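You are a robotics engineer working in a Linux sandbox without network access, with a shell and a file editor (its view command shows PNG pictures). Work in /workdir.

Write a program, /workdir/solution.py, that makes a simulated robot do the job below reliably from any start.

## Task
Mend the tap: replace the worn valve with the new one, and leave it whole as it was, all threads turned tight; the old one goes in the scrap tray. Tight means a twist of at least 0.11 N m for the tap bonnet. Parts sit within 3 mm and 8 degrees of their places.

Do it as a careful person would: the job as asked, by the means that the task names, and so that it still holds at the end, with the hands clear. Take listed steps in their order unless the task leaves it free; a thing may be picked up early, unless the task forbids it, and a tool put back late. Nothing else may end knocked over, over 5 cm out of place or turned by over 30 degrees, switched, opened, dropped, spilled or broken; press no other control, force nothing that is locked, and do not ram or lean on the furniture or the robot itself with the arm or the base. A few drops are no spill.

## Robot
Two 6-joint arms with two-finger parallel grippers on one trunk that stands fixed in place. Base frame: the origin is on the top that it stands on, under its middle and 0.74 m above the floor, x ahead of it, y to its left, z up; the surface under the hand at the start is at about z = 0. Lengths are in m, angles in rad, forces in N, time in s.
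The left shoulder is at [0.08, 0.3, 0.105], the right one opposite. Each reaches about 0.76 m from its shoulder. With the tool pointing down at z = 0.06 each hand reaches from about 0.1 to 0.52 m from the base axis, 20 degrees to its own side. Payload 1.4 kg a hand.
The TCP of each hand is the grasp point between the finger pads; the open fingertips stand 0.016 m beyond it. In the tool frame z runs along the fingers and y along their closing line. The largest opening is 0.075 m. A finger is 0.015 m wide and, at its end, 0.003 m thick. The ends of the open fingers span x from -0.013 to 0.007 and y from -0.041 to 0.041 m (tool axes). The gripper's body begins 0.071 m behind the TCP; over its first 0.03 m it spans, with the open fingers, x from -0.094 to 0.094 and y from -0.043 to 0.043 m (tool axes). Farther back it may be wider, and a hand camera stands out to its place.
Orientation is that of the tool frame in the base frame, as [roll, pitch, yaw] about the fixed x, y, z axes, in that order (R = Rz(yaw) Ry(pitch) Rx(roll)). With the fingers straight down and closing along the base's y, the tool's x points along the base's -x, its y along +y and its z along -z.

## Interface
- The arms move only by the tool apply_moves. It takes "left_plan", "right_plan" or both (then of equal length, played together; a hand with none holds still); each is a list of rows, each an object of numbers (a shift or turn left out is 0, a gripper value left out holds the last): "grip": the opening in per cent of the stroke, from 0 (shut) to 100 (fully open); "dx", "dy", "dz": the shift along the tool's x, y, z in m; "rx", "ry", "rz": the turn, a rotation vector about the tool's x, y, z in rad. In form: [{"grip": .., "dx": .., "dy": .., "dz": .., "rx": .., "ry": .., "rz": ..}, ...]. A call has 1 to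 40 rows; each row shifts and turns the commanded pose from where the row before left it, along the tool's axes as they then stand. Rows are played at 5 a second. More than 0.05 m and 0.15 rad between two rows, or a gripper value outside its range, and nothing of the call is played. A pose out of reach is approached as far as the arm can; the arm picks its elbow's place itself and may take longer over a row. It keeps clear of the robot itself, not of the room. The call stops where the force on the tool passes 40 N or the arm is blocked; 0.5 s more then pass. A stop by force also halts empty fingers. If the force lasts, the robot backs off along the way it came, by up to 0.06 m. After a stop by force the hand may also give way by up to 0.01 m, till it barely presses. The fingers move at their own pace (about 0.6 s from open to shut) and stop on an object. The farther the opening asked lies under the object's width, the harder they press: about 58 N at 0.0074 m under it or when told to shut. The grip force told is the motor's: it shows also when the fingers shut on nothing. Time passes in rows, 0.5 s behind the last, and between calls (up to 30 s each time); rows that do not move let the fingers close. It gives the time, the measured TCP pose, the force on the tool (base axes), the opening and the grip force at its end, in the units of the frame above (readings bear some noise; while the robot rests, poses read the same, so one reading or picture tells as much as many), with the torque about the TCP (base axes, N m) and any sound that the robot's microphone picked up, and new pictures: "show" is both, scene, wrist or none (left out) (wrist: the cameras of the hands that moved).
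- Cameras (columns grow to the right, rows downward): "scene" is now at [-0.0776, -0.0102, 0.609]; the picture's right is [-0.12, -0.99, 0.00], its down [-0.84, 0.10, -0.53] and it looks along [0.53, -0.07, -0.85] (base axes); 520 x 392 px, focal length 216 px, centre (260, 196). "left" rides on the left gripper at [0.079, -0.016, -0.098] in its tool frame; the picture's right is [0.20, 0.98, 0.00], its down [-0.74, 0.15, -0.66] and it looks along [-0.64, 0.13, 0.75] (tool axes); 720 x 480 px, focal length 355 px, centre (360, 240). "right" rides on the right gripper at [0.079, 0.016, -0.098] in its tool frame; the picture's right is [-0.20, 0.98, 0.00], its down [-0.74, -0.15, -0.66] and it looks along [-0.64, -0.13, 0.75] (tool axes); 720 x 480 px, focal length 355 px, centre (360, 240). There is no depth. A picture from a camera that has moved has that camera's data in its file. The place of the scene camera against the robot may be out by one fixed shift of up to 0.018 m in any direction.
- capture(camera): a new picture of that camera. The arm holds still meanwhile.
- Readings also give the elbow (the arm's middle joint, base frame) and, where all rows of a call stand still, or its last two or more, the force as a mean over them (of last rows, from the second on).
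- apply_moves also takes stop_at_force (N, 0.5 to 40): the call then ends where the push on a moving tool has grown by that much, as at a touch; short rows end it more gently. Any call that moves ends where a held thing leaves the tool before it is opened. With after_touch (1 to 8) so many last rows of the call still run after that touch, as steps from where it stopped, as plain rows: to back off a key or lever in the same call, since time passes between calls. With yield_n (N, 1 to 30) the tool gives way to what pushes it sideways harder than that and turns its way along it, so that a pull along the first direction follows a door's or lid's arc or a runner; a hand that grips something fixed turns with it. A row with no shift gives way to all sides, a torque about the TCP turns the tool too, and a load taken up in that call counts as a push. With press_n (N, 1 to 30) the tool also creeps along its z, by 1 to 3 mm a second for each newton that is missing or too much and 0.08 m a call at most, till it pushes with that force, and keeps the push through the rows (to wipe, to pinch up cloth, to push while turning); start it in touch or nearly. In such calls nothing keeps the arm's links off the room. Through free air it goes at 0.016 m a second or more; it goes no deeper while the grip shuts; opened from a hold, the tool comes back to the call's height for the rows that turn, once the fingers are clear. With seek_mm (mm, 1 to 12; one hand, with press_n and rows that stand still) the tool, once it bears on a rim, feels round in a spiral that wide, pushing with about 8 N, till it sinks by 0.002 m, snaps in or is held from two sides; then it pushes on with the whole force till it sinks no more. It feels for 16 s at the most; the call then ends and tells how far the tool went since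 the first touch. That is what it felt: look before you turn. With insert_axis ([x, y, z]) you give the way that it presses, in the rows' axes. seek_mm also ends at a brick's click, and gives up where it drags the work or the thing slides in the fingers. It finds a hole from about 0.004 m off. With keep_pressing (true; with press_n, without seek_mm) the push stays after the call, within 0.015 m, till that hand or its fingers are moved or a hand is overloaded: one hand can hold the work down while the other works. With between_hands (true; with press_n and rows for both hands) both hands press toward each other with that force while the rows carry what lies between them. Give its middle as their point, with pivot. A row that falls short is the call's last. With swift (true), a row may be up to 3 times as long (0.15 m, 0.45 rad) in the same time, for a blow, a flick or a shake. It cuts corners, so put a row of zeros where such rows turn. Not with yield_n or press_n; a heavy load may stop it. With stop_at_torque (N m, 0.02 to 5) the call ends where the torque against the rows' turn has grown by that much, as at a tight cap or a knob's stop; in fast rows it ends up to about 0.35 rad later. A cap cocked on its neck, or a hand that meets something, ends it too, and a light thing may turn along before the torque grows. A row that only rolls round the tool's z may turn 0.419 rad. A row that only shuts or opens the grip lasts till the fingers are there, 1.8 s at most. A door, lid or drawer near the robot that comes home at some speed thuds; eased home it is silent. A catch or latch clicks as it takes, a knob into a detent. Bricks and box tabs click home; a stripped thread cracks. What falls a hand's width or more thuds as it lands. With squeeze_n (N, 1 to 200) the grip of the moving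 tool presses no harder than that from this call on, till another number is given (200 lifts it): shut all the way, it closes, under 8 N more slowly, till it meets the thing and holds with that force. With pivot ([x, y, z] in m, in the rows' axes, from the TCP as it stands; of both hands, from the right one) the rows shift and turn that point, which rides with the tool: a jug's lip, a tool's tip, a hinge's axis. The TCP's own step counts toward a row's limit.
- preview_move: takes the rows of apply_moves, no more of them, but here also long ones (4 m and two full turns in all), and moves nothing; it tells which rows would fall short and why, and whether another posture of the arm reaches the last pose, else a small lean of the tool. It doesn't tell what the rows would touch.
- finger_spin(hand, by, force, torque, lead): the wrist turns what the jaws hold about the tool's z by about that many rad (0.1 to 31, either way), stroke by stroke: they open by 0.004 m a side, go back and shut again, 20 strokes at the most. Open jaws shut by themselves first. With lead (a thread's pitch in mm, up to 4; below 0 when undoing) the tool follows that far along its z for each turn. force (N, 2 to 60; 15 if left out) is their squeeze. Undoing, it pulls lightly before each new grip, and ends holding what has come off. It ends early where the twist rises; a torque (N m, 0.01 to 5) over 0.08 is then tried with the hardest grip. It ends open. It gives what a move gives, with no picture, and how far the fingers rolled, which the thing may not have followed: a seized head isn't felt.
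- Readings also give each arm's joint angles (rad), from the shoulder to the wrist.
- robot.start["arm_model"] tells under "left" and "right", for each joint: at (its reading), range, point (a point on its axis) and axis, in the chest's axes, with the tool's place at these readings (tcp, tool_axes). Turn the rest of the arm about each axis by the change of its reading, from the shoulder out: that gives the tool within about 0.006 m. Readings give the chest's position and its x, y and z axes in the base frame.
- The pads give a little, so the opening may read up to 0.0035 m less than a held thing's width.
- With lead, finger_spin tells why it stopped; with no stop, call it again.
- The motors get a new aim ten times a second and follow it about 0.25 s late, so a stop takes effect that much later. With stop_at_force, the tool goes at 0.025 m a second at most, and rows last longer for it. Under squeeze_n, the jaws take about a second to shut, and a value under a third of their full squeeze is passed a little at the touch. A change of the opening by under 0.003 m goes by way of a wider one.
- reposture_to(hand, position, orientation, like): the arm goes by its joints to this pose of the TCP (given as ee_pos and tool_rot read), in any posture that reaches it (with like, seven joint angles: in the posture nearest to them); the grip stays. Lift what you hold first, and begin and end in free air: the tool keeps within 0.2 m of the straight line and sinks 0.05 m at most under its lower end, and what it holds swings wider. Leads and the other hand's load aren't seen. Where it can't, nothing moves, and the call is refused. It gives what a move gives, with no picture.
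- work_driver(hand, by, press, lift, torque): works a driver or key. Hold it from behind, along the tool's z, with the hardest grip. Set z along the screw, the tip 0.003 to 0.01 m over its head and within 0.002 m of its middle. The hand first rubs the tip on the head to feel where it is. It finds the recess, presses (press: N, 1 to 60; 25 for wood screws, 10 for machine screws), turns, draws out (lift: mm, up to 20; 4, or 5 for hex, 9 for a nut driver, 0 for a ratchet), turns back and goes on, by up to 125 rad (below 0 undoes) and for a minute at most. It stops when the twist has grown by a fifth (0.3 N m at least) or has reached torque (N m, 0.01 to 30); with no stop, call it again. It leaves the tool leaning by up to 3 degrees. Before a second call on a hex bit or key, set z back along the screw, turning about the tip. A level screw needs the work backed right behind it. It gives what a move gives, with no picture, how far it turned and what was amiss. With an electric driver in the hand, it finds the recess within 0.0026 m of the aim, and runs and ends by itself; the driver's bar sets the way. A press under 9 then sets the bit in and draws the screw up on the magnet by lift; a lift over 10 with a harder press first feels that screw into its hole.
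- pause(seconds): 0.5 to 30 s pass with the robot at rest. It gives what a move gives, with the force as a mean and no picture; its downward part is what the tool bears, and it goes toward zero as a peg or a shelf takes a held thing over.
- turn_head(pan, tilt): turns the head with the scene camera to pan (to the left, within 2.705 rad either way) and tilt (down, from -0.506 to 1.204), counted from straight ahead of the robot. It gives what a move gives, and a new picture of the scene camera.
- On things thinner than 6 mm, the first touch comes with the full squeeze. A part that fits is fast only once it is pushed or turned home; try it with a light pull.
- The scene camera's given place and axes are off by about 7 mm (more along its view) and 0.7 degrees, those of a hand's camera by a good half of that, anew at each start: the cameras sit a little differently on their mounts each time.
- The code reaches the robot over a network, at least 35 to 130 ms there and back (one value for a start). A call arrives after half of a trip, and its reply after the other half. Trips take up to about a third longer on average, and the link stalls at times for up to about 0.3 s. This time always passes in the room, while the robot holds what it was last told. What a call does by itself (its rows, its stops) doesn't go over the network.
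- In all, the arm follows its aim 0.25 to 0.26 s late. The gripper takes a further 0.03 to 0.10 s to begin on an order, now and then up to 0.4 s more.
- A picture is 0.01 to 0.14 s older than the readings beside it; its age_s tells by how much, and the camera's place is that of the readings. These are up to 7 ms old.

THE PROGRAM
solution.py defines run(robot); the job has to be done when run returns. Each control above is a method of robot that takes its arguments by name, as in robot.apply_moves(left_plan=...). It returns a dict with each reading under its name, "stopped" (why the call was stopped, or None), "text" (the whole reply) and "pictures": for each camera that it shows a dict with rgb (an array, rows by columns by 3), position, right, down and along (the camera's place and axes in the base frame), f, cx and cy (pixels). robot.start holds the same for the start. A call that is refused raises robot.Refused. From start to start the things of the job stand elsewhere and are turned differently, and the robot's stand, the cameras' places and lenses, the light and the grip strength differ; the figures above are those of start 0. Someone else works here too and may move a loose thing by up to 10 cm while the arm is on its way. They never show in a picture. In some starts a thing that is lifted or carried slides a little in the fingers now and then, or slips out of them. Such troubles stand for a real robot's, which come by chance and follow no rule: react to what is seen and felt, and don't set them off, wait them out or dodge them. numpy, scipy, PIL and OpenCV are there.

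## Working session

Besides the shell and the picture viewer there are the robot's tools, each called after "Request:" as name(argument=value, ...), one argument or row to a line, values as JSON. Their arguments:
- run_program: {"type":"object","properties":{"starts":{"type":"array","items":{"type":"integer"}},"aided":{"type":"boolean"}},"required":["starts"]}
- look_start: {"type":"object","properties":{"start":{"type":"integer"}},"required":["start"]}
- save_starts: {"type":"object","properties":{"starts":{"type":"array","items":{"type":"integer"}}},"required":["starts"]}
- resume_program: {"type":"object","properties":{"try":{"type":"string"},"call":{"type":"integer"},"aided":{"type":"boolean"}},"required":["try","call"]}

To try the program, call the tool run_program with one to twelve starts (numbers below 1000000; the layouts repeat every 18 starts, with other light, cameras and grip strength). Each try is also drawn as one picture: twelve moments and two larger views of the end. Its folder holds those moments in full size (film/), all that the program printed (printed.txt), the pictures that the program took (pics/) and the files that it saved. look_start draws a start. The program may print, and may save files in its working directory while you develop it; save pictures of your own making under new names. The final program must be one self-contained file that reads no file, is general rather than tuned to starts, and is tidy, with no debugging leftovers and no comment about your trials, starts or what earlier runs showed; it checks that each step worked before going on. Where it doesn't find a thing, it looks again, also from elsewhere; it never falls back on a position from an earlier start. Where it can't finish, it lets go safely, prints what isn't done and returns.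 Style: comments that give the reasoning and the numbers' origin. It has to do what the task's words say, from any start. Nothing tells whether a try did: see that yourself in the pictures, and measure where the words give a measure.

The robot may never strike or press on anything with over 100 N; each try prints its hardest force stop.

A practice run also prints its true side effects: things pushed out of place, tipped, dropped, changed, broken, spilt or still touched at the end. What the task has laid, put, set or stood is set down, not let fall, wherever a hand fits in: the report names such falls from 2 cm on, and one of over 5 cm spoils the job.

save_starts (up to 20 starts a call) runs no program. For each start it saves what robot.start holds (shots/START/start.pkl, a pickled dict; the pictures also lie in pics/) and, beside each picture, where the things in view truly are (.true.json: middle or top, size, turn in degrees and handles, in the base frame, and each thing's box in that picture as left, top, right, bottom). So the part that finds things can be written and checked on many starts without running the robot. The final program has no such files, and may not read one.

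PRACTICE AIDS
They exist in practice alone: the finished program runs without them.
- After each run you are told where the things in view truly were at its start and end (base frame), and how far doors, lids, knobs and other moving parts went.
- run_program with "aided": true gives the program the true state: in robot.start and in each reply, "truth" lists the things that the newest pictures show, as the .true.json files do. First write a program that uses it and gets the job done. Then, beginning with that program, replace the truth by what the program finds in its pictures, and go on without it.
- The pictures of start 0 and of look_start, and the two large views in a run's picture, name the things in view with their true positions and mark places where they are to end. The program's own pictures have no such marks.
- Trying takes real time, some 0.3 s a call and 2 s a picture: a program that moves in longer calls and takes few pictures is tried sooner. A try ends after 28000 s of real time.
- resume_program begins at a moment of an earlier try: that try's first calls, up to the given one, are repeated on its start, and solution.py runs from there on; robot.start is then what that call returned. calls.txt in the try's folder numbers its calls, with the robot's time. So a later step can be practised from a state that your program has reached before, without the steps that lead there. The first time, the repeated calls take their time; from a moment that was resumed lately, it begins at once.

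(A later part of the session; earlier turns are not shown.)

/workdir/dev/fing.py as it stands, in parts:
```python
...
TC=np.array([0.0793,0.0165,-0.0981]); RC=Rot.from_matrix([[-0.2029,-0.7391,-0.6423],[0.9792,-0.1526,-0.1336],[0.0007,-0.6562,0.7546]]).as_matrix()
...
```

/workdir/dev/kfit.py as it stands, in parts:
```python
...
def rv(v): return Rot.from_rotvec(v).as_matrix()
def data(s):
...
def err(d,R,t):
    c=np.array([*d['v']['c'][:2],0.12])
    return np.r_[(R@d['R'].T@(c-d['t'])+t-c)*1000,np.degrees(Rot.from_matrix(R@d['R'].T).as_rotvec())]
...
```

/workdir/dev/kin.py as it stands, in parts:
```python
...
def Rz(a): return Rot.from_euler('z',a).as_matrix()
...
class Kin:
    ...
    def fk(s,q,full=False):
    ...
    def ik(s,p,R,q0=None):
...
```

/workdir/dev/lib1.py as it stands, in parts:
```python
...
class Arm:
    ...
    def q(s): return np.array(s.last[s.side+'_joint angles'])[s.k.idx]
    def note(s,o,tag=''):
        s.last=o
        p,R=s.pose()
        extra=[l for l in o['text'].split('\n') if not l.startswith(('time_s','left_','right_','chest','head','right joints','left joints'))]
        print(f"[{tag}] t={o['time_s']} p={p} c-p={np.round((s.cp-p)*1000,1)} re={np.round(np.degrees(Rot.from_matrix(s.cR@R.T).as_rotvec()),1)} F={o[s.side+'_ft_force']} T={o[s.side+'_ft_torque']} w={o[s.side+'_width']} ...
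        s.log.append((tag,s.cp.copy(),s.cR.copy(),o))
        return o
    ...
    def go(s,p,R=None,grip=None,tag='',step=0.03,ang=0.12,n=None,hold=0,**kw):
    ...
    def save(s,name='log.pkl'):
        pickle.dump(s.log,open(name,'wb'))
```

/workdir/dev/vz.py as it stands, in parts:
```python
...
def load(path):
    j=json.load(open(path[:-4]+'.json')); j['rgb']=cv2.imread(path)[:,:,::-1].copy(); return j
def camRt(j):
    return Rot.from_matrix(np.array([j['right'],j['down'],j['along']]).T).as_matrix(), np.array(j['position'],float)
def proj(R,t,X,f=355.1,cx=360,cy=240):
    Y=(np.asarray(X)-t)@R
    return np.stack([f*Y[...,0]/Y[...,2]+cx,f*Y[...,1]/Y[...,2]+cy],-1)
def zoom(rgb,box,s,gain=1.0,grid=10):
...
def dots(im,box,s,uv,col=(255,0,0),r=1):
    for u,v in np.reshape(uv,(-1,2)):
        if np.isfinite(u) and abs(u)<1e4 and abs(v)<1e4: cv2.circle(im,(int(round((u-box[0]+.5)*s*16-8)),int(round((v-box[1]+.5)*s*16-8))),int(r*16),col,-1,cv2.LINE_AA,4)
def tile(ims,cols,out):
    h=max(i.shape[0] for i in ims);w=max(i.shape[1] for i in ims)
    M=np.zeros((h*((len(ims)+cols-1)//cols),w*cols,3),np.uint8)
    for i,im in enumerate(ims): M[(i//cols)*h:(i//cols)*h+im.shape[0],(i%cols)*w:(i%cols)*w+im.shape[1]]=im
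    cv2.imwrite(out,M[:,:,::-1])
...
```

```bash
cd /workdir; cat > dev/kfit3.py <<'E'
import sys; sys.path.insert(0,'/workdir/dev')
from kfit import *
from fing import TC,RC
Vf,C=pickle.load(open('dev/finger.pkl','rb'))
SS=[0,1,2,3,4,11]; DD={}
for s in SS:
    k,D=data(s); D=[d for d in D if d['tag']!='high']
    if s==11: D=D[:-1]
    c=C[s]
    for d in D:
        d['p0'],d['R0'],d['P'],d['A']=k.fk(d['q'],True)
    DD[s]=(k,D,rv(c[3:]*1e-2)@RC,TC+c[:3]*1e-3)
def run(name,sl,sc,pred,show=False):
    nloc,ncom=len(sl),len(sc); x=np.zeros(ncom+6*nloc); pri=1/np.r_[sc,np.tile(sl,6)]**2
    def f(j,y):
        k,D,Rm,tm=DD[SS[j]]; return np.array([err(d,*pred(k,d,Rm,tm,y[ncom:],y[:ncom])) for d in D])
    for it in range(5):
        A=np.diag(pri);b=-pri*x;E=[];cost=0
        for j in range(6):
            idx=np.r_[:ncom,ncom+j*nloc:ncom+(j+1)*nloc]; y=x[idx]; e=f(j,y);E.append(e)
            W=(np.array([[.3 if d['tag']=='far' else 1] for d in DD[SS[j]][1]])/[.3,.3,.5,.2,.2,.2]).ravel(); r=e.ravel()*W; cost+=(r**2).sum()
            J=np.array([(f(j,y+1e-5*np.eye(len(y))[i])-e).ravel()*W/1e-5 for i in range(len(y))]).T
            w=1/np.sqrt(1+(r/3)**2); A[np.ix_(idx,idx)]+=J.T@(w[:,None]*J); b[idx]-=J.T@(w*r)
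        x+=np.linalg.solve(A,b)
    print(name,'cost',cost,'com',x[:ncom]*1000)
    for j,s in enumerate(SS): print('  ',s,x[ncom+j*nloc:ncom+(j+1)*nloc]*1000,'rms',E[j][:-2].std(0))
    if show:
        for d,e in zip(DD[4][1],E[4]): print('   ',d['tag'],e,d['dirn'])
def pb(k,d,Rm,tm,l,c):
    p,R=k.fk(d['q']+l[:6]+c[6:12]*d['dirn']); return R@Rm,p+R@(tm+c[:3]+l[6:9])+c[3:6]
def pc(k,d,Rm,tm,l,c):
    p,R=k.fk(d['q']+c[6:12]*d['dirn']); R=rv(l[:3])@R; return R@Rm,p+R@(tm+c[:3]+l[6:9])+c[3:6]+l[3:6]
def pd(k,d,Rm,tm,l,c):
    p,R=k.fk(d['q']+l[:6]+c[6:12]*d['dirn']); return R@rv(l[9:12])@Rm,p+R@(tm+c[:3]+l[6:9])+c[3:6]
def pe(k,d,Rm,tm,l,c):
    p,R=k.fk(d['q']+l[:6]+c[6:12]*d['dirn']); return R@Rm,p+R@(tm+c[:3])+c[3:6]+l[6:9]
if __name__=='__main__':
  run('joint+backlash',[.1]*6+[1e-5]*3,[.01]*12,pb)
  run('joint+base+backlash',[.1]*6+[.01]*3,[.01]*12,pe)
  run('joint+mount+backlash',[.1]*6+[.005]*3,[.01]*12,pb,True)
  run('cart+mount+backlash',[.1]*3+[.01]*3+[.005]*3,[.01]*12,pc)
E
time python3 dev/kfit3.py | cut -c1-190
```

```text
joint+backlash cost 1598.1747013458728 com [-2.84 -0.07 -6.52 -3.89  1.39 -2.9  -2.39 -0.41 -0.42 -0.33 -0.35 -0.84]
   0 [-10.2    3.62  15.3  -15.31   2.82   2.93   0.     0.    -0.  ] rms [0.3  0.56 0.45 0.22 0.1  0.09]
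   1 [-25.73  36.82 -10.32   8.04  -6.69 -91.64   0.     0.    -0.  ] rms [0.51 1.86 1.16 0.15 0.15 0.1 ]
   2 [  1.18 -11.44  27.93 -26.63  28.06  27.46   0.     0.     0.  ] rms [0.32 0.4  0.46 0.17 0.07 0.1 ]
   3 [ 28.2  -21.21  31.6  -52.28  34.24  -1.73  -0.    -0.     0.  ] rms [0.37 0.61 0.45 0.17 0.12 0.09]
   4 [ 10.76 -29.5   43.6  -54.16   2.34  36.39  -0.    -0.     0.  ] rms [0.5  0.51 0.49 0.19 0.08 0.11]
   11 [ 37.21 -33.11  35.2  -59.14  29.19  21.18  -0.    -0.     0.  ] rms [0.28 0.94 0.45 0.15 0.07 0.09]
joint+base+backlash cost 340.2740211060332 com [-2.85 -0.15 -4.09 -2.44  0.98 -3.82 -2.53 -0.44 -0.48 -0.39 -0.4  -0.75]
   0 [ 4.66 -7.16 -1.53 12.23  2.7  16.71  3.97 -0.48 -3.52] rms [0.25 0.23 0.42 0.23 0.09 0.08]
   1 [ -6.02 -20.86   6.36  48.81  -6.95 -72.16  15.68   3.22  -5.49] rms [0.28 0.15 0.41 0.15 0.13 0.1 ]
   2 [ 13.14 -10.1   10.83 -10.61  27.88  38.63   0.71  -0.59  -0.67] rms [0.28 0.26 0.45 0.17 0.05 0.1 ]
   3 [ 14.96  -5.43  10.36 -47.14  33.72 -13.9   -7.01   0.87   1.87] rms [0.31 0.22 0.29 0.16 0.12 0.09]
   4 [  6.06  -8.57  16.95 -48.43   2.07  32.11  -6.05  -2.67   1.  ] rms [0.21 0.22 0.3  0.19 0.07 0.11]
   11 [ 14.36  -8.53  16.32 -65.29  27.96  -0.7   -9.74   0.63   2.98] rms [0.24 0.18 0.26 0.15 0.07 0.08]
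joint+mount+backlash cost 1120.3050696929763 com [-2.75 -0.11 -5.03 -3.49  1.6  -3.58 -2.45 -0.43 -0.49 -0.23 -0.37 -0.75]
   0 [-11.92   2.36  24.16 -23.07   2.76   0.69   0.37   0.68  -4.07] rms [0.27 0.35 0.44 0.22 0.11 0.09]
   1 [-27.9   39.22   7.84 -12.64  -6.81 -93.88   2.02   0.9   -7.21] rms [0.61 1.24 1.12 0.15 0.16 0.1 ]
   2 [  1.57 -10.67  21.61 -21.11  27.99  27.66   0.32   0.22  -0.75] rms [0.32 0.34 0.45 0.17 0.07 0.11]
   3 [ 31.9  -22.07   9.85 -29.44  34.47   2.43  -0.63  -0.77   3.53] rms [0.35 0.39 0.46 0.18 0.12 0.09]
   4 [ 12.45 -32.7   32.63 -39.96   2.43  38.23  -1.06  -0.14   1.26] rms [0.34 0.43 0.52 0.2  0.08 0.11]
   11 [ 43.58 -35.97   4.81 -25.61  29.59  27.62  -1.71  -0.91   5.98] rms [0.23 0.77 0.48 0.15 0.07 0.08]
    tap [-0.15  0.38  0.29  0.02  0.04  0.04] [1. 1. 1. 1. 1. 1.]
    roll [ 0.27 -0.38  0.6   0.24 -0.04 -0.08] [ 1. -1.  1.  1. -1. -1.]
    roll [ 0.22 -1.   -0.52  0.25  0.21  0.13] [ 1. -1.  1.  1. -1. -1.]
    roll [ 0.24 -0.07  0.12  0.32 -0.07  0.13] [-1.  1. -1. -1. -1.  1.]
    roll [ 0.07 -0.06  0.28 -0.01 -0.02  0.02] [-1.  1. -1. -1. -1.  1.]
    roll [-0.16  0.31  0.1  -0.17 -0.03  0.13] [-1. -1.  1. -1. -1.  1.]
    roll [-0.43 -0.3  -1.27 -0.46  0.08  0.18] [-1. -1.  1.  1. -1.  1.]
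    roll [-0.27  0.01 -0.52 -0.2  -0.01  0.11] [ 1.  1. -1. -1. -1. -1.]
    roll [0.13 0.28 0.26 0.01 0.01 0.12] [ 1.  1. -1. -1. -1. -1.]
    shift [-0.45  0.31  0.9  -0.05  0.1   0.08] [ 1.  1. -1. -1. -1.  0.]
    shift [ 0.   -0.34 -0.61 -0.12  0.13 -0.13] [ 1. -1.  1.  1. -1. -1.]
    shift [ 0.37 -0.16  0.19  0.06 -0.03 -0.13] [ 1.    1.   -1.    1.   -1.   -0.67]
    shift [ 0.78 -0.27 -0.    0.1   0.04 -0.02] [ 1.    1.   -1.    0.33 -1.    1.  ]
    shift [ 0.4   0.28  0.33  0.09 -0.    0.03] [-1.    1.   -1.    0.33 -0.33 -1.  ]
    shift [-0.58  1.01 -0.11 -0.08  0.17 -0.18] [-1.    1.   -1.    0.33  0.33 -1.  ]
    shift [0.28 0.34 0.11 0.05 0.01 0.  ] [ 1.   -1.   -0.67  0.33 -0.33  1.  ]
    tilt [ 0.11  0.06 -0.64  0.32  0.11 -0.14] [ 1. -1.  1. -1. -1.  1.]
    far [-0.94  0.77  2.25 -0.23  0.28  0.16] [ 1.  1. -1.  1. -1.  1.]
    far [-0.45 -1.34  1.29  0.5   0.25 -0.15] [ 1.  1.  1. -1.  1.  1.]
cart+mount+backlash cost 1510.7479330412718 com [-3.13 -0.66 -3.49 -1.52  1.86 -4.19 -2.29 -0.37 -0.64 -0.33 -0.09 -0.24]
   0 [ -4.25   0.63 -12.09   0.53  -2.51  -2.34   0.71   1.29  -2.07] rms [0.28 0.28 0.44 0.23 0.11 0.1 ]
   1 [-8.4  32.86 66.73  3.85 -3.36 -3.02  2.67 -2.13 -2.9 ] rms [0.83 0.94 1.09 0.45 0.16 0.1 ]
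   2 [ -5.34 -29.03 -26.02   0.99  -2.11  -1.15   0.52   1.04  -0.3 ] rms [0.33 0.31 0.3  0.12 0.16 0.11]
   3 [ -1.71 -54.18  27.2   -1.19   3.92   0.75  -1.02  -1.36   0.48] rms [0.65 0.51 0.88 0.19 0.11 0.19]
   4 [ 27.41 -29.07 -26.44  -3.11   1.75  -0.38  -1.07   1.93   1.37] rms [0.54 0.48 0.56 0.09 0.21 0.11]
   11 [  8.63 -63.22  13.11  -2.59   4.18   1.95  -2.59  -0.94   2.55] rms [0.54 0.86 0.49 0.27 0.1  0.08]
real	0m15.998s
user	0m13.635s
sys	0m0.239s
```

```bash
cd /workdir; cat > dev/kfit4.py <<'E'
import sys; sys.path.insert(0,'/workdir/dev')
from kfit3 import *
def mk(mode):
  def pe(k,d,Rm,tm,l,c):
    p,R,P,A=k.fk(d['q']+l[:6]+c[6:12]*d['dirn'],True)
    T=np.array([*d['v']['c'][:2],0.12])
    Fm=np.eye(3) if mode=='base' else Rz(d['q'][0]-0.65) if mode=='q1' else R@Rz(-d['q'][5])
    t=p+R@(tm+c[:3])+c[3:6]+Fm@l[6:9]
    Q=rv(c[16:19])
    return Q@R@rv(c[12:15])@Rm,T+Q@(t-T)*(1+c[15])
  return pe
for m in ('base','q1','l5'): run(m,[.1]*6+[.01]*3,[.01]*12+[.01]*3+[.03]+[.003]*3,mk(m),m=='base')
E
time python3 dev/kfit4.py | cut -c1-190
```

```text
base cost 251.39075494767945 com [-2.45 -0.17 -1.39 -2.88  0.08 -3.65 -2.49 -0.6  -0.32 -0.44 -0.34 -0.6  -1.08  2.85  0.55 -7.48 -1.49 -9.58 -0.05]
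   0 [  2.33   5.36 -29.66  32.26  -3.02  13.86   3.76  -0.72  -3.71] rms [0.23 0.21 0.38 0.13 0.06 0.08]
   1 [ -7.48  -7.71 -19.28  66.87 -11.35 -74.28  15.43   3.19  -5.4 ] rms [0.3  0.15 0.41 0.08 0.12 0.09]
   2 [  9.28  -2.22 -11.41   4.85  20.38  34.35   1.25  -0.75  -0.92] rms [0.26 0.22 0.4  0.12 0.07 0.1 ]
   3 [ 12.68   6.59 -17.08 -27.52  27.77 -16.44  -7.35   0.62   1.79] rms [0.3  0.25 0.27 0.07 0.09 0.1 ]
   4 [  3.06   1.42  -6.61 -31.63  -4.57  28.92  -5.98  -2.95   1.02] rms [0.2  0.18 0.23 0.09 0.07 0.1 ]
   11 [ 11.29   2.24  -4.46 -50.99  22.38  -3.97 -10.     0.69   3.57] rms [0.22 0.16 0.23 0.07 0.07 0.08]
    tap [-0.21  0.17  0.04 -0.    0.04  0.01] [1. 1. 1. 1. 1. 1.]
    roll [ 0.2  -0.13  0.38  0.06 -0.11 -0.1 ] [ 1. -1.  1.  1. -1. -1.]
    roll [ 0.16 -0.06  0.04  0.04  0.02  0.11] [ 1. -1.  1.  1. -1. -1.]
    roll [ 0.01  0.25  0.15  0.15 -0.14  0.09] [-1.  1. -1. -1. -1.  1.]
    roll [-0.11 -0.17  0.16 -0.03 -0.01 -0.01] [-1.  1. -1. -1. -1.  1.]
    roll [-0.15  0.14  0.21 -0.03 -0.01  0.11] [-1. -1.  1. -1. -1.  1.]
    roll [ 0.07 -0.02 -0.21 -0.18 -0.03  0.16] [-1. -1.  1.  1. -1.  1.]
    roll [-0.17 -0.14 -0.07 -0.02 -0.02  0.09] [ 1.  1. -1. -1. -1. -1.]
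    roll [0.04 0.08 0.13 0.   0.02 0.1 ] [ 1.  1. -1. -1. -1. -1.]
    shift [-0.48 -0.12 -0.03 -0.06  0.11  0.06] [ 1.  1. -1. -1. -1.  0.]
    shift [-0.15 -0.37 -0.48 -0.15  0.15 -0.14] [ 1. -1.  1.  1. -1. -1.]
    shift [ 0.32 -0.24  0.04  0.06 -0.04 -0.15] [ 1.    1.   -1.    1.   -1.   -0.67]
    shift [ 0.05  0.31 -0.46  0.04  0.06 -0.06] [ 1.    1.   -1.    0.33 -1.    1.  ]
    shift [ 0.32  0.17  0.09  0.08 -0.    0.01] [-1.    1.   -1.    0.33 -0.33 -1.  ]
    shift [-0.06  0.03 -0.11 -0.02  0.15 -0.2 ] [-1.    1.   -1.    0.33  0.33 -1.  ]
    shift [ 0.25  0.16 -0.17  0.03  0.02 -0.03] [ 1.   -1.   -0.67  0.33 -0.33  1.  ]
    tilt [-0.02 -0.1   0.37  0.16  0.02 -0.06] [ 1. -1.  1. -1. -1.  1.]
    far [-0.54  1.42  0.19 -0.13  0.12  0.25] [ 1.  1. -1.  1. -1.  1.]
    far [-0.12 -0.95 -1.4   0.68  0.16 -0.17] [ 1.  1.  1. -1.  1.  1.]
q1 cost 1289.818917862898 com [-2.58  1.02 -1.68 -3.05 -0.96 -3.46 -2.27 -0.5  -0.23 -0.49 -0.45 -0.64 -1.42  3.   11.18 -8.09 -1.43 -8.32 -4.81]
   0 [ -0.6    4.61 -26.75  29.    -1.95  -3.54   3.04   1.2   -3.5 ] rms [0.25 0.5  0.38 0.12 0.07 0.09]
   1 [ -21.64   -5.68  -16.92   61.36  -10.26 -103.66   11.43    9.65   -4.68] rms [0.48 1.75 0.41 0.09 0.14 0.1 ]
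   2 [ 10.48   4.58 -15.29   1.11  21.78  20.69  -0.41  -1.3   -0.99] rms [0.26 0.36 0.39 0.12 0.07 0.1 ]
   3 [ 22.03   0.89 -11.97 -27.95  28.91 -23.46  -4.93   0.68   1.31] rms [0.33 0.68 0.26 0.07 0.09 0.1 ]
   4 [  3.44  -4.9   -1.65 -31.24  -3.52  13.75  -5.07   0.22   0.59] rms [0.41 0.59 0.24 0.08 0.08 0.1 ]
   11 [ 19.81   0.76  -1.11 -53.99  23.65 -11.6   -9.15   0.03   3.8 ] rms [0.22 1.04 0.23 0.08 0.07 0.09]
l5 cost 1334.0591482618954 com [-2.65  1.08 -0.63 -2.81 -1.11 -4.15 -2.32 -0.63 -0.3  -0.53 -0.41 -0.64 -1.33  3.13 11.68 -8.04 -1.69 -8.09 -5.7 ]
   0 [ 0.93  7.52 -2.52  1.46 -2.1  -3.45 -1.06 -1.01 -4.99] rms [0.25 0.5  0.42 0.12 0.07 0.09]
   1 [ -23.13    5.26   20.28   12.78  -10.49 -106.66   -9.81    0.78   -9.05] rms [0.46 1.75 0.97 0.1  0.14 0.1 ]
   2 [ 11.85  11.31 -24.72   3.4   21.76  20.63   2.89  -0.75   0.26] rms [0.27 0.34 0.35 0.12 0.07 0.1 ]
   3 [ 22.94   3.83 -36.61  -6.63  28.82 -23.89   3.6    3.81   2.03] rms [0.31 0.68 0.24 0.07 0.09 0.1 ]
   4 [  4.5   -7.85 -14.25 -16.11  -3.57  13.42   2.81   3.28   1.28] rms [0.41 0.59 0.35 0.08 0.08 0.1 ]
   11 [ 19.18  -4.89 -60.9   10.94  23.41 -13.59   3.1    6.39   9.84] rms [0.22 1.04 0.3  0.08 0.07 0.08]
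real	0m19.401s
user	0m16.494s
sys	0m0.266s
```

```bash
cd /workdir
cat > dev/e6.py <<'E'
def run(robot):
    a=Arm(robot); a.note=lambda o,tag='':(setattr(a,'last',o),a.log.append((tag,a.cp.copy(),a.cR.copy(),{k:v for k,v in o.items() if k!='pictures'})))
    P=pose_at
    a.go(*P([0.33,-0.3,0.17],0,0.1),tag='up')
    p,R=P([0.23,-0.26,0.15],0.3,0.0)
    a.go(p,R,tag='go')
    for i in range(3): a.note(robot.pause(seconds=1.0),'pause')
    q0,_=a.k.ik(p,R,a.q())
    for s in [4,8,12,16,20,24,20,16,12,8,4,0,-4,-8,-12,-8,-4,0,4,8,12,13,14,15,16]:
        a.go(*a.k.fk(q0+s*1.5e-3),tag='step')
    for i in range(3): a.note(robot.pause(seconds=1.0),'pause')
    for s in [60,0,-60,0]:
        a.go(*a.k.fk(q0+s*1.5e-3*np.array([1,1,-1,-1,1,1])),tag='big',n=3)
        a.note(robot.pause(seconds=1.0),'pause')
    for s in [60,0,-60,0]:
        a.go(*a.k.fk(q0+s*1.5e-3*np.array([1,1,-1,-1,1,1])),tag='slow',n=10)
    a.log.append(('start',None,None,{k:v for k,v in robot.start.items() if k!='pictures'}))
    a.save()
E
cat dev/kin.py dev/am0.py dev/lib1.py dev/e6.py > solution.py
```

```text
(no output)
```

Request:
run_program(
  starts=[1,3],
)

```text
start 1: the program ran to its end; ended at 53 s after 45 calls; force stops 0; side effects: none; picture: runs/009_start1/film.png
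truly, at the start (base frame, m): new valve middle [0.223, 0.001, 0.024], turned -145.0 degrees; tap bonnet middle [0.246, -0.21, 0.104], turned -90.0 degrees; tap lever middle [0.233, -0.21, 0.12], turned -90.0 degrees; tap scrap top [0.235, -0.337, 0.004], turned 98.0 degrees; pulley frame middle [0.376, 0.31, 0.038], turned -90.0 degrees; cover plate middle [0.486, 0.31, 0.015], turned -90.0 degrees; long spacer middle [0.261, 0.345, 0.02], turned -90.0 degrees; rubber bumper middle [0.261, 0.275, 0.009], turned -90.0 degrees; star knob middle [0.261, 0.205, 0.009], turned -90.0 degrees; scrap tray middle [0.235, -0.337, 0.013], turned 98.0 degrees; cable guard middle [0.436, 0.11, 0.02], turned -90.0 degrees; pulley wheel middle [0.346, 0.11, 0.01], turned -90.0 degrees; tap leaflet middle [0.581, -0.163, 0.133], turned -92.0 degrees; short spacer middle [0.256, 0.135, 0.005], turned -90.0 degrees; pulley wheel middle [0.346, 0.51, 0.01], turned -90.0 degrees; pulley leaflet middle [0.665, 0.31, 0.133], turned -90.0 degrees
truly, at the end (base frame, m): new valve middle [0.223, 0.001, 0.024], turned -145.0 degrees; tap bonnet middle [0.246, -0.21, 0.104], turned -90.0 degrees; tap lever middle [0.233, -0.21, 0.12], turned -90.0 degrees; tap scrap top [0.235, -0.337, 0.004], turned 98.0 degrees; pulley frame middle [0.376, 0.31, 0.038], turned -90.0 degrees; cover plate middle [0.486, 0.31, 0.015], turned -90.0 degrees; scrap tray middle [0.235, -0.337, 0.013], turned 98.0 degrees; long spacer middle [0.261, 0.345, 0.02], turned -90.0 degrees; rubber bumper middle [0.261, 0.275, 0.009], turned -90.0 degrees; star knob middle [0.261, 0.205, 0.009], turned -90.0 degrees; cable guard middle [0.436, 0.11, 0.02], turned -90.0 degrees; pulley wheel middle [0.346, 0.11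, 0.01], turned -90.0 degrees; short spacer middle [0.256, 0.135, 0.005], turned -90.0 degrees; pulley wheel middle [0.346, 0.51, 0.01], turned -90.0 degrees; pulley leaflet middle [0.665, 0.31, 0.133], turned -90.0 degrees; yellow mailer left inner wall middle [0.191, -0.503, 0.002], turned to 0.0 degrees (shut 90.0, open 0.0)
truly, parts that move: yellow mailer left inner wall turns from 90 (shut) to 0 (open) degrees: 0 at the start, 0 to 0 on the way, 0 at the end

start 3: the program ran to its end; ended at 53 s after 45 calls; force stops 0; side effects: none; picture: runs/009_start3/film.png
truly, at the start (base frame, m): new valve middle [0.171, -0.144, 0.024], turned -166.0 degrees; tap bonnet middle [0.246, -0.16, 0.104], turned -90.0 degrees; tap lever middle [0.233, -0.16, 0.12], turned -90.0 degrees; tap scrap top [0.213, 0.002, 0.004], turned -61.0 degrees; pulley frame middle [0.376, 0.36, 0.038], turned -90.0 degrees; cover plate middle [0.486, 0.36, 0.015], turned -90.0 degrees; cable guard middle [0.436, 0.16, 0.02], turned -90.0 degrees; rubber bumper middle [0.261, 0.325, 0.009], turned -90.0 degrees; star knob middle [0.261, 0.255, 0.009], turned -90.0 degrees; pulley wheel middle [0.346, 0.16, 0.01], turned -90.0 degrees; tap leaflet middle [0.509, -0.141, 0.133], turned -75.0 degrees; long spacer middle [0.261, 0.395, 0.02], turned -90.0 degrees; short spacer middle [0.256, 0.185, 0.005], turned -90.0 degrees; brass bush middle [0.256, 0.12, 0.014], turned -90.0 degrees; yellow mailer left lid wing middle [0.364, -0.533, 0.002], turned to 0.0 degrees (shut 90.0, open 0.0); pulley leaflet middle [0.665, 0.36, 0.133], turned -90.0 degrees
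truly, at the end (base frame, m): new valve middle [0.171, -0.144, 0.024], turned -166.0 degrees; tap bonnet middle [0.246, -0.16, 0.104], turned -90.0 degrees; tap lever middle [0.233, -0.16, 0.12], turned -90.0 degrees; tap scrap top [0.213, 0.002, 0.004], turned -61.0 degrees; pulley frame middle [0.376, 0.36, 0.038], turned -90.0 degrees; cover plate middle [0.486, 0.36, 0.015], turned -90.0 degrees; cable guard middle [0.436, 0.16, 0.02], turned -90.0 degrees; rubber bumper middle [0.261, 0.325, 0.009], turned -90.0 degrees; star knob middle [0.261, 0.255, 0.009], turned -90.0 degrees; pulley wheel middle [0.346, 0.16, 0.01], turned -90.0 degrees; long spacer middle [0.261, 0.395, 0.02], turned -90.0 degrees; short spacer middle [0.256, 0.185, 0.005], turned -90.0 degrees; yellow mailer left inner wall middle [0.191, -0.453, 0.002], turned to 0.0 degrees (shut 90.0, open 0.0); brass bush middle [0.256, 0.12, 0.014], turned -90.0 degrees; pulley leaflet middle [0.665, 0.36, 0.133], turned -90.0 degrees; yellow mailer left wall top middle [0.191, -0.483, 0.002], turned to 0.0 degrees (shut 90.0, open 0.0)
truly, parts that move: yellow mailer left lid wing turns from 90 (shut) to 0 (open) degrees: 0 at the start, 0 to 0 on the way, 0 at the end; yellow mailer left inner wall turns from 90 (shut) to 0 (open) degrees: 0 at the start, 0 to 0 on the way, 0 at the end; yellow mailer left wall top turns from 90 (shut) to 0 (open) degrees: 0 at the start, 0 to 0 on the way, 0 at the end
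```

```bash
cd /workdir; cat > /tmp/f3.py <<'E'
import sys; sys.path.insert(0,'/workdir/dev')
from kin import *
np.set_printoptions(precision=1, suppress=True, linewidth=200)
for s in (1,3):
    log=pickle.load(open(f'runs/009_start{s}/log.pkl','rb')); k=Kin(log[-1][3]); q0=None
    for tag,cp,cR,o in log[1:-1]:
        qr=np.array(o['right_joint angles'])[k.idx]; q,_=k.ik(np.array(o['right_ee_pos']),Rot.from_euler('xyz',o['right_tool_rot']).as_matrix(),qr); qc,_=k.ik(cp,cR,q)
        if q0 is None: q0=qc
        if s==1 or tag!='step': print('%-5s'%tag,o['time_s'],'%5.1f'%((qc-q0)[0]*1000),(q-q0)*1000,'lag',(qc-q)*1000,'rd',(qr-q)*1000,o['right_ft_force'])
E
python3 /tmp/f3.py
```

```text
go    2.6   0.0 [ -9.1   9.3 -11.1  -2.9  -5.9   2.3] lag [ 9.1 -9.3 11.1  2.9  5.9 -2.3] rd [ 0.9 -0.1  1.  -0.9  1.   1.6] [2.9, -0.5, 1.9]
pause 4.2   0.0 [-7.5  8.4 -7.  -3.1 -4.7  4.9] lag [ 7.5 -8.4  7.   3.1  4.7 -4.9] rd [ 0.3  0.9 -0.  -0.7 -0.1 -1. ] [2.0, 0.6, 1.7]
pause 5.8   0.0 [-7.8  8.  -6.7 -3.  -5.7  2.6] lag [ 7.8 -8.   6.7  3.   5.7 -2.6] rd [ 0.6  1.2 -0.3 -0.8  0.9  1.3] [1.1, 0.5, 0.7]
pause 7.4   0.0 [-7.7  9.8 -7.4 -2.1 -5.6  2.7] lag [ 7.7 -9.8  7.4  2.1  5.6 -2.7] rd [ 0.5 -0.5  2.3 -1.7  0.8  1.2] [1.4, 0.0, 0.1]
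step  8.2   6.0 [ 0.1  9.4 -3.  -1.3 -1.3  5.5] lag [ 5.9 -3.4  9.   7.3  7.3  0.5] rd [-0.3 -0.1  1.  -0.5 -0.5 -0.6] [0.5, 0.1, 1.0]
step  9.0  12.0 [ 7.7  9.6  4.9  3.4  4.4 13.1] lag [ 4.3  2.4  7.1  8.6  7.6 -1.1] rd [-0.9 -0.3  2.1 -0.2 -1.2 -1.2] [0.1, -0.1, 0.2]
step  9.8  18.0 [10.8 10.7  9.7 10.3  6.9 14.3] lag [ 7.2  7.3  8.3  7.7 11.1  3.7] rd [-0.   1.5  1.3 -0.1  0.3 -0.4] [0.1, -0.3, 0.8]
step  10.6  24.0 [17.2 18.4 14.9 17.2 12.4 20.7] lag [ 6.8  5.6  9.1  6.8 11.6  3.3] rd [ 0.6 -1.2  3.  -2.  -0.2  0.2] [0.3, 0.0, 0.6]
step  11.4  30.0 [21.  24.6 21.6 23.3 19.9 22.5] lag [ 9.   5.4  8.4  6.7 10.1  7.5] rd [-0.2 -0.3  1.4 -1.1 -0.7  0.4] [-0.3, -0.8, 1.1]
step  12.2  36.0 [32.8 29.3 28.7 28.3 28.6 32.3] lag [3.2 6.7 7.3 7.7 7.4 3.7] rd [ 1.   0.9  1.2 -1.1 -0.4  2.6] [-1.4, -1.1, 0.2]
step  12.9  30.0 [27.9 33.2 27.4 29.8 26.8 31.4] lag [ 2.1 -3.2  2.6  0.2  3.2 -1.4] rd [ 1.9 -1.9  2.6 -2.6  1.4  1.5] [-0.5, 0.3, 0.5]
step  13.7  24.0 [26.3 31.8 28.  28.5 26.9 29.8] lag [-2.3 -7.8 -4.  -4.5 -2.9 -5.8] rd [ 0.5 -0.6  0.  -1.3 -0.7  0.1] [0.4, 1.0, -0.2]
step  14.5  18.0 [23.3 28.5 24.  26.7 26.9 26.8] lag [ -5.3 -10.5  -6.   -8.7  -8.9  -8.8] rd [ 1.5 -0.3  0.9 -0.5 -0.7  1.1] [-2.0, 1.9, -0.8]
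step  15.3  12.0 [14.9 20.9 19.5 18.  15.8 18.4] lag [-2.9 -8.9 -7.5 -6.  -3.8 -6.4] rd [ 0.9  0.4  1.4 -0.8  0.4  0.5] [-0.1, 0.0, -1.3]
step  16.1   6.0 [ 5.7 16.7 12.4 14.5 10.5 11.2] lag [  0.3 -10.7  -6.4  -8.5  -4.5  -5.2] rd [ 1.1 -0.4 -0.4 -1.3 -0.4  0.7] [-1.5, -0.5, -1.1]
step  16.9   0.0 [2.7 7.1 8.2 7.6 2.8 2.2] lag [-2.7 -7.1 -8.2 -7.6 -2.8 -2.2] rd [-0.9  0.2  0.8 -1.4 -0.6 -0.3] [1.3, 1.2, -0.4]
step  17.7  -6.0 [-6.5  7.1  0.3  3.8 -2.9 -7.1] lag [  0.5 -13.1  -6.3  -9.8  -3.1   1.1] rd [ 1.3  0.1  1.7 -0.6 -0.9  2. ] [-1.1, -0.4, -1.4]
step  18.5 -12.0 [-5.9 -3.2 -2.7 -3.8 -3.2 -5.5] lag [-6.1 -8.8 -9.3 -8.2 -8.8 -6.5] rd [ 0.7  0.5  0.7 -2.  -0.6  0.4] [-2.1, -0.3, -1.5]
step  19.3 -18.0 [-14.9  -8.6  -8.9  -9.7 -12.5 -13.4] lag [-3.1 -9.4 -9.1 -8.3 -5.5 -4.6] rd [ 0.7 -0.2 -0.1 -1.1  0.7  1.3] [0.5, -0.3, -1.8]
step  20.1 -12.0 [-14.4 -10.5  -8.9  -9.8 -12.6 -13. ] lag [ 2.4 -1.5 -3.1 -2.2  0.6  1. ] rd [ 0.2  0.8 -0.1 -1.   0.8  0.9] [0.4, 0.1, -0.1]
step  20.9  -6.0 [ -9.6  -7.9  -8.8  -8.7 -10.3 -11.2] lag [3.6 1.9 2.8 2.7 4.3 5.2] rd [ 1.4 -0.8  1.7 -0.1 -0.5  1.1] [0.0, -0.7, -0.8]
step  21.6   0.0 [-0.  -7.6 -7.6 -6.6 -2.9 -3.6] lag [0.  7.6 7.6 6.6 2.9 3.6] rd [-0.2 -1.1  2.6 -1.2 -0.9  0.5] [1.0, 0.3, 1.2]
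step  22.4   6.0 [ 3.7 -5.5  0.7  0.  -3.9  1.1] lag [ 2.3 11.5  5.3  6.   9.9  4.9] rd [ 0.1  0.7  1.3 -0.8  0.   2.8] [-1.5, -0.8, -0.1]
step  23.2  12.0 [9.5 1.  7.8 3.2 2.2 7.9] lag [ 2.5 11.   4.2  8.8  9.8  4.1] rd [ 1.3 -0.7 -0.8  0.   0.   1. ] [-0.4, -0.9, 0.8]
step  24.0  18.0 [15.2 10.5 11.1 11.1  8.  13.7] lag [ 2.8  7.5  6.9  6.9 10.   4.3] rd [ 2.6  0.7  0.9 -0.9  1.2  2.2] [0.1, -0.4, 0.9]
step  24.8  19.5 [19.3 12.7 12.4 14.4 14.1 17.7] lag [0.2 6.8 7.1 5.1 5.4 1.8] rd [ 0.5 -0.5  1.6 -1.2  0.1  0.2] [0.0, -0.7, -0.5]
step  25.6  21.0 [19.7 13.3 14.  14.3 14.2 18.1] lag [1.3 7.7 7.  6.7 6.8 2.9] rd [ 0.1 -1.   2.  -1.1 -2.  -0.2] [0.5, 0.5, 1.1]
step  26.4  22.5 [23.3 16.6 17.1 15.8 17.4 19.7] lag [-0.8  5.9  5.4  6.7  5.1  2.8] rd [-0.5 -0.3  0.9 -0.6 -0.2 -0.8] [0.1, -0.6, 0.4]
step  27.2  24.0 [23.2 15.9 18.  17.5 17.5 19.6] lag [0.8 8.1 6.  6.5 6.5 4.4] rd [-0.4  0.3  1.  -2.3 -0.3 -0.7] [-0.1, -1.4, 0.3]
pause 28.7  24.0 [24.6 16.3 18.2 18.9 17.6 19.1] lag [-0.6  7.7  5.8  5.1  6.4  4.9] rd [ 0.2 -0.1  0.8 -1.7 -0.4 -0.2] [-0.2, -1.0, -0.6]
pause 30.3  24.0 [24.6 16.3 18.6 18.5 17.6 19.1] lag [-0.6  7.7  5.4  5.5  6.4  4.9] rd [ 0.2 -0.   0.4 -1.3 -0.4 -0.2] [-0.5, -0.3, 0.3]
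pause 31.9  24.0 [25.1 16.4 18.5 18.5 17.5 19.5] lag [-1.1  7.6  5.5  5.5  6.5  4.5] rd [-0.3 -0.1  2.5 -1.3 -0.4 -0.6] [0.2, 0.1, -0.1]
big   33.1  90.0 [ 82.2  81.6 -76.5 -85.4  78.4  78.6] lag [  7.8   8.4 -13.5  -4.6  11.6  11.4] rd [-0.4 -1.4  1.5 -0.4 -0.2  0.3] [-1.2, -1.4, -0.5]
pause 34.6  90.0 [ 82.4  82.1 -77.3 -85.   78.5  78.8] lag [  7.6   7.9 -12.7  -5.   11.5  11.2] rd [-0.6 -1.9  2.3 -0.8 -0.3  1.1] [-1.3, -0.9, -1.3]
big   35.9   0.0 [ 9.1  6.1 -7.5 -3.1 10.4  8.6] lag [ -9.1  -6.1   7.5   3.1 -10.4  -8.6] rd [-0.3  1.1  0.5  1.3 -1.2  2.3] [1.9, 1.5, 0.7]
pause 37.5   0.0 [ 8.3  6.1 -7.5 -3.1 10.4  9.7] lag [ -8.3  -6.1   7.5   3.1 -10.4  -9.7] rd [ 0.5  1.2  0.5  1.3 -0.2  1.2] [2.0, 0.4, 1.6]
big   38.8 -90.0 [-84.3 -81.3  81.4  83.1 -86.7 -87.1] lag [-5.7 -8.7  8.6  6.9 -3.3 -2.9] rd [ 1.1 -0.4  0.6 -1.9 -0.2  2. ] [1.0, 0.3, 0.3]
pause 40.3 -90.0 [-84.6 -84.2  82.1  83.2 -87.  -86.4] lag [-5.4 -5.8  7.9  6.8 -3.  -3.6] rd [ 1.4  0.4 -0.1  0.   0.2  1.3] [1.4, -0.1, 0.7]
big   41.5   0.0 [ -5.7  -9.6  12.5   7.1 -14.   -6.3] lag [  5.7   9.6 -12.5  -7.1  14.    6.3] rd [ 0.5 -0.1  1.5 -1.9  0.2  1.2] [-0.7, 0.3, -1.6]
pause 43.1   0.0 [ -5.3  -9.2  12.1   7.  -14.   -5.9] lag [  5.3   9.2 -12.1  -7.   14.    5.9] rd [ 0.1 -0.6  1.9 -1.8  0.2  0.8] [-0.9, -0.7, -0.8]
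slow  45.7  90.0 [ 80.9  83.6 -77.2 -83.4  76.7  82.3] lag [  9.1   6.4 -12.8  -6.6  13.3   7.7] rd [0.9 0.7 0.2 0.6 1.5 1.6] [-1.4, -0.4, -2.4]
slow  48.3   0.0 [ 5.7  9.  -9.2 -5.2  8.3  9.1] lag [-5.7 -9.   9.2  5.2 -8.3 -9.1] rd [ 0.1  0.3  2.2 -2.6  0.8 -0.2] [0.4, 1.5, 0.8]
slow  50.9 -90.0 [-79.8 -88.4  83.7  83.8 -78.9 -76.5] lag [-10.2  -1.6   6.3   6.2 -11.1 -13.5] rd [-0.4 -0.4  2.3 -0.6 -0.9 -1.6] [1.4, 0.4, -0.7]
slow  53.5   0.0 [-5.1 -7.5 12.7  6.4 -9.9 -3.7] lag [  5.1   7.5 -12.7  -6.4   9.9   3.7] rd [ 1.9  0.7  1.3 -1.2  1.1  0.6] [-1.3, -1.5, -0.5]
go    2.6   0.0 [-7.2  3.7 -7.2 -7.3 -4.2 -1.8] lag [ 7.2 -3.7  7.2  7.3  4.2  1.8] rd [-0.   0.5  1.2  0.5  0.4 -0.5] [2.1, -1.1, 1.0]
pause 4.1   0.0 [-6.2  3.6 -6.4 -6.  -4.1 -2.7] lag [ 6.2 -3.6  6.4  6.   4.1  2.7] rd [ 1.   0.6  0.3 -0.7  0.3  0.5] [2.1, 0.4, 1.2]
pause 5.7   0.0 [-6.2  4.2 -6.1 -4.8 -4.  -2.8] lag [ 6.2 -4.2  6.1  4.8  4.   2.8] rd [ 1.   0.1  0.  -1.9  0.2  0.5] [1.2, -0.5, 1.7]
pause 7.3   0.0 [-6.1  3.8 -5.8 -4.8 -4.  -2.7] lag [ 6.1 -3.8  5.8  4.8  4.   2.7] rd [ 0.9  0.5 -0.3 -2.   0.2  0.4] [1.5, 0.5, 0.5]
pause 28.3  24.0 [23.4 19.9 16.4 17.  17.6 17.9] lag [0.6 4.1 7.6 7.  6.4 6.1] rd [ 1.4 -0.7  0.5 -0.8 -0.5  0.8] [0.1, 0.0, 0.5]
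pause 29.9  24.0 [23.4 19.9 16.8 16.6 17.6 17.9] lag [0.6 4.1 7.2 7.4 6.4 6.1] rd [ 1.4 -0.6  1.1 -0.4 -0.5  0.8] [0.6, -0.8, 0.5]
pause 31.4  24.0 [22.7 19.9 17.7 17.8 17.7 17.1] lag [1.3 4.1 6.3 6.2 6.3 6.9] rd [ 2.1 -0.6  0.2  0.5  1.4  1.6] [-0.2, -0.1, 0.2]
big   32.6  90.0 [ 86.8  82.6 -76.3 -84.1  80.8  83.2] lag [  3.2   7.4 -13.7  -5.9   9.2   6.8] rd [ 1.  -0.4  0.3 -0.6 -0.6  0.5] [-1.0, -1.0, -1.3]
pause 34.2  90.0 [ 86.8  80.8 -74.9 -85.7  80.8  83.2] lag [  3.2   9.2 -15.1  -4.3   9.2   6.8] rd [ 1.   1.4 -3.1  0.9 -0.7  0.5] [-1.4, 0.0, -0.8]
big   35.4   0.0 [  4.2  12.2 -14.4  -7.1   7.2   7.6] lag [ -4.2 -12.2  14.4   7.1  -7.2  -7.6] rd [-0.4  0.1  1.4 -0.6 -2.  -0.9] [2.0, 1.2, -0.1]
pause 36.9   0.0 [  3.3  11.6 -14.   -7.    7.2   7.7] lag [ -3.3 -11.6  14.    7.   -7.2  -7.7] rd [ 0.5  0.6  0.9 -0.7  0.  -1. ] [1.2, 1.1, 0.8]
big   38.1 -90.0 [-81.4 -84.8  82.3  86.6 -85.1 -78.2] lag [ -8.6  -5.2   7.7   3.4  -4.9 -11.8] rd [-0.8 -2.   0.7 -0.4 -0.7  0.9] [0.6, 1.2, 1.3]
pause 39.7 -90.0 [-81.3 -85.4  82.6  86.7 -84.2 -77. ] lag [ -8.7  -4.6   7.4   3.3  -5.8 -13. ] rd [-0.9 -1.4  0.3 -0.4 -1.6 -0.3] [0.5, 1.1, 0.3]
big   40.8   0.0 [ -4.7 -10.6  11.1  10.9  -7.9  -4.3] lag [  4.7  10.6 -11.1 -10.9   7.9   4.3] rd [-0.5  0.8 -0.2 -1.7 -0.9  1. ] [-1.2, -0.9, -1.2]
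pause 42.4   0.0 [-5.8 -8.8  9.8 10.7 -9.9 -5.4] lag [  5.8   8.8  -9.8 -10.7   9.9   5.4] rd [ 0.6  0.1  0.2 -1.4  1.1  2.1] [-1.4, -0.4, 0.1]
slow  45.0  90.0 [ 81.   83.7 -78.7 -80.5  78.1  75.4] lag [  9.    6.3 -11.3  -9.5  11.9  14.6] rd [ 0.8  0.5 -0.4  0.8  0.1  1.3] [-1.2, -2.1, -1.1]
slow  47.5   0.0 [ 6.6  5.6 -8.4 -6.5  5.2 10. ] lag [ -6.6  -5.6   8.4   6.5  -5.2 -10. ] rd [ 0.2 -0.3  0.3 -0.3 -0.  -1.3] [0.8, 0.1, 0.1]
slow  50.1 -90.0 [-86.2 -89.1  84.   83.2 -82.6 -82.9] lag [-3.8 -0.9  6.   6.8 -7.4 -7. ] rd [1.  0.3 0.9 1.  0.8 0.7] [0.6, 0.3, 1.0]
slow  52.7   0.0 [ -5.5  -2.4   8.1   9.   -9.6 -11.1] lag [ 5.5  2.4 -8.1 -9.   9.6 11.1] rd [ 0.3 -0.4 -0.1  0.3  0.8  1.8] [-1.5, -0.8, -1.2]
```

```bash
cd /workdir; cat > dev/e7.py <<'E'
def run(robot):
    a=Arm(robot); a.note=lambda o,tag='':(setattr(a,'last',o),a.log.append((tag,a.cp.copy(),a.cR.copy(),o)))
    P=pose_at
    a.go(*P([0.35,-0.3,0.25],0,0.6),tag='up')
    a.go(*P([0.40,-0.25,0.40],0.15,1.3),tag='up')
    robot.turn_head(pan=-0.35,tilt=0.65)
    az=np.arctan2(0.35,0.16)
    a.go(*P([0.3,-0.02,0.42],0.85,1.4),tag='up')
    for d in (0,-0.8,-1.57,0.0,0.8,1.57):
        a.go(*P([0.2,0.05,0.42],np.arctan2(.35,.14)+d,1.5),tag='see',show='scene',grip=100 if d<=0 else 20,hold=1)
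    a.log.append(('start',None,None,robot.start))
    a.save()
E
cat dev/kin.py dev/am0.py dev/lib1.py dev/e7.py > solution.py
```

```text
(no output)
```

Request:
run_program(
  starts=[0],
  aided=true,
)

```text
start 0: the program ran to its end; ended at 22 s after 10 calls; force stops 0; side effects: none; picture: runs/010_start0/film.png
truly, at the start (base frame, m): new valve middle [0.359, -0.201, 0.024], turned 90.0 degrees; tap bonnet middle [0.246, -0.16, 0.104], turned -90.0 degrees; tap lever middle [0.233, -0.16, 0.12], turned -90.0 degrees; tap scrap top [0.143, -0.151, 0.004], turned -145.0 degrees; pulley frame middle [0.376, 0.36, 0.038], turned -90.0 degrees; cover plate middle [0.486, 0.36, 0.015], turned -90.0 degrees; cable guard middle [0.436, 0.16, 0.02], turned -90.0 degrees; rubber bumper middle [0.261, 0.325, 0.009], turned -90.0 degrees; star knob middle [0.261, 0.255, 0.009], turned -90.0 degrees; pulley wheel middle [0.346, 0.16, 0.01], turned -90.0 degrees; long spacer middle [0.261, 0.395, 0.02], turned -90.0 degrees; short spacer middle [0.256, 0.185, 0.005], turned -90.0 degrees; brass bush middle [0.256, 0.12, 0.014], turned -90.0 degrees; tap leaflet middle [0.543, -0.091, 0.133], turned -86.0 degrees; pulley leaflet middle [0.665, 0.36, 0.133], turned -90.0 degrees; yellow mailer left lid wing middle [0.364, -0.533, 0.002], turned to 0.0 degrees (shut 90.0, open 0.0)
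truly, at the end (base frame, m): tap bonnet middle [0.246, -0.16, 0.104], turned -90.0 degrees; tap lever middle [0.233, -0.16, 0.12], turned -90.0 degrees; tap scrap top [0.143, -0.151, 0.004], turned -145.0 degrees; pulley frame middle [0.376, 0.36, 0.038], turned -90.0 degrees; cover plate middle [0.486, 0.36, 0.015], turned -90.0 degrees; cable guard middle [0.436, 0.16, 0.02], turned -90.0 degrees; rubber bumper middle [0.261, 0.325, 0.009], turned -90.0 degrees; star knob middle [0.261, 0.255, 0.009], turned -90.0 degrees; pulley wheel middle [0.346, 0.16, 0.01], turned -90.0 degrees; long spacer middle [0.261, 0.395, 0.02], turned -90.0 degrees; short spacer middle [0.256, 0.185, 0.005], turned -90.0 degrees; brass bush middle [0.256, 0.12, 0.014], turned -90.0 degrees; pulley leaflet middle [0.665, 0.36, 0.133], turned -90.0 degrees; pulley wheel middle [0.346, 0.56, 0.01], turned -90.0 degrees; tap leaflet middle [0.543, -0.091, 0.133], turned -86.0 degrees
truly, parts that move: yellow mailer left lid wing turns from 90 (shut) to 0 (open) degrees: 0 at the start, 0 to 0 on the way, 0 at the end
```

```bash
cd /workdir; cat > /tmp/f4.py <<'E'
import sys; sys.path.insert(0,'/workdir/dev')
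from kin import *
from vz import *
log=pickle.load(open('runs/010_start0/log.pkl','rb')); ims=[]
for tag,cp,cR,o in log[:-1]:
    if tag!='see': continue
    pic=o['pictures']['scene']; R,t=camRt(pic); p=np.array(o['right_ee_pos']); Re=Rot.from_euler('xyz',o['right_tool_rot']).as_matrix()
    P=lambda X:proj(R,t,p+np.array(X)*1e-3@Re.T,pic['f'],259.5,195.5)
    c=P([0,0,-70]).astype(int); box=(max(0,c[0]-100),max(0,c[1]-90),c[0]+100,c[1]+90)
    im=zoom(255*(pic['rgb']/255)**.6,box,3,1,0)
    dots(im,box,3,P([[0,0,z] for z in range(-160,21,20)]),r=2)
    dots(im,box,3,P([[x,0,-100] for x in range(-100,101,20)]),(0,255,0),r=2)
    dots(im,box,3,P([[-44,y,-80] for y in range(-60,61,20)]),(0,0,255),r=2)
    dots(im,box,3,P([[79,16,-98]]),(255,255,0),r=3)
    ims.append(im)
tile(ims,3,'/tmp/a.png')
E
python3 /tmp/f4.py && echo ok
```

```text
ok
```

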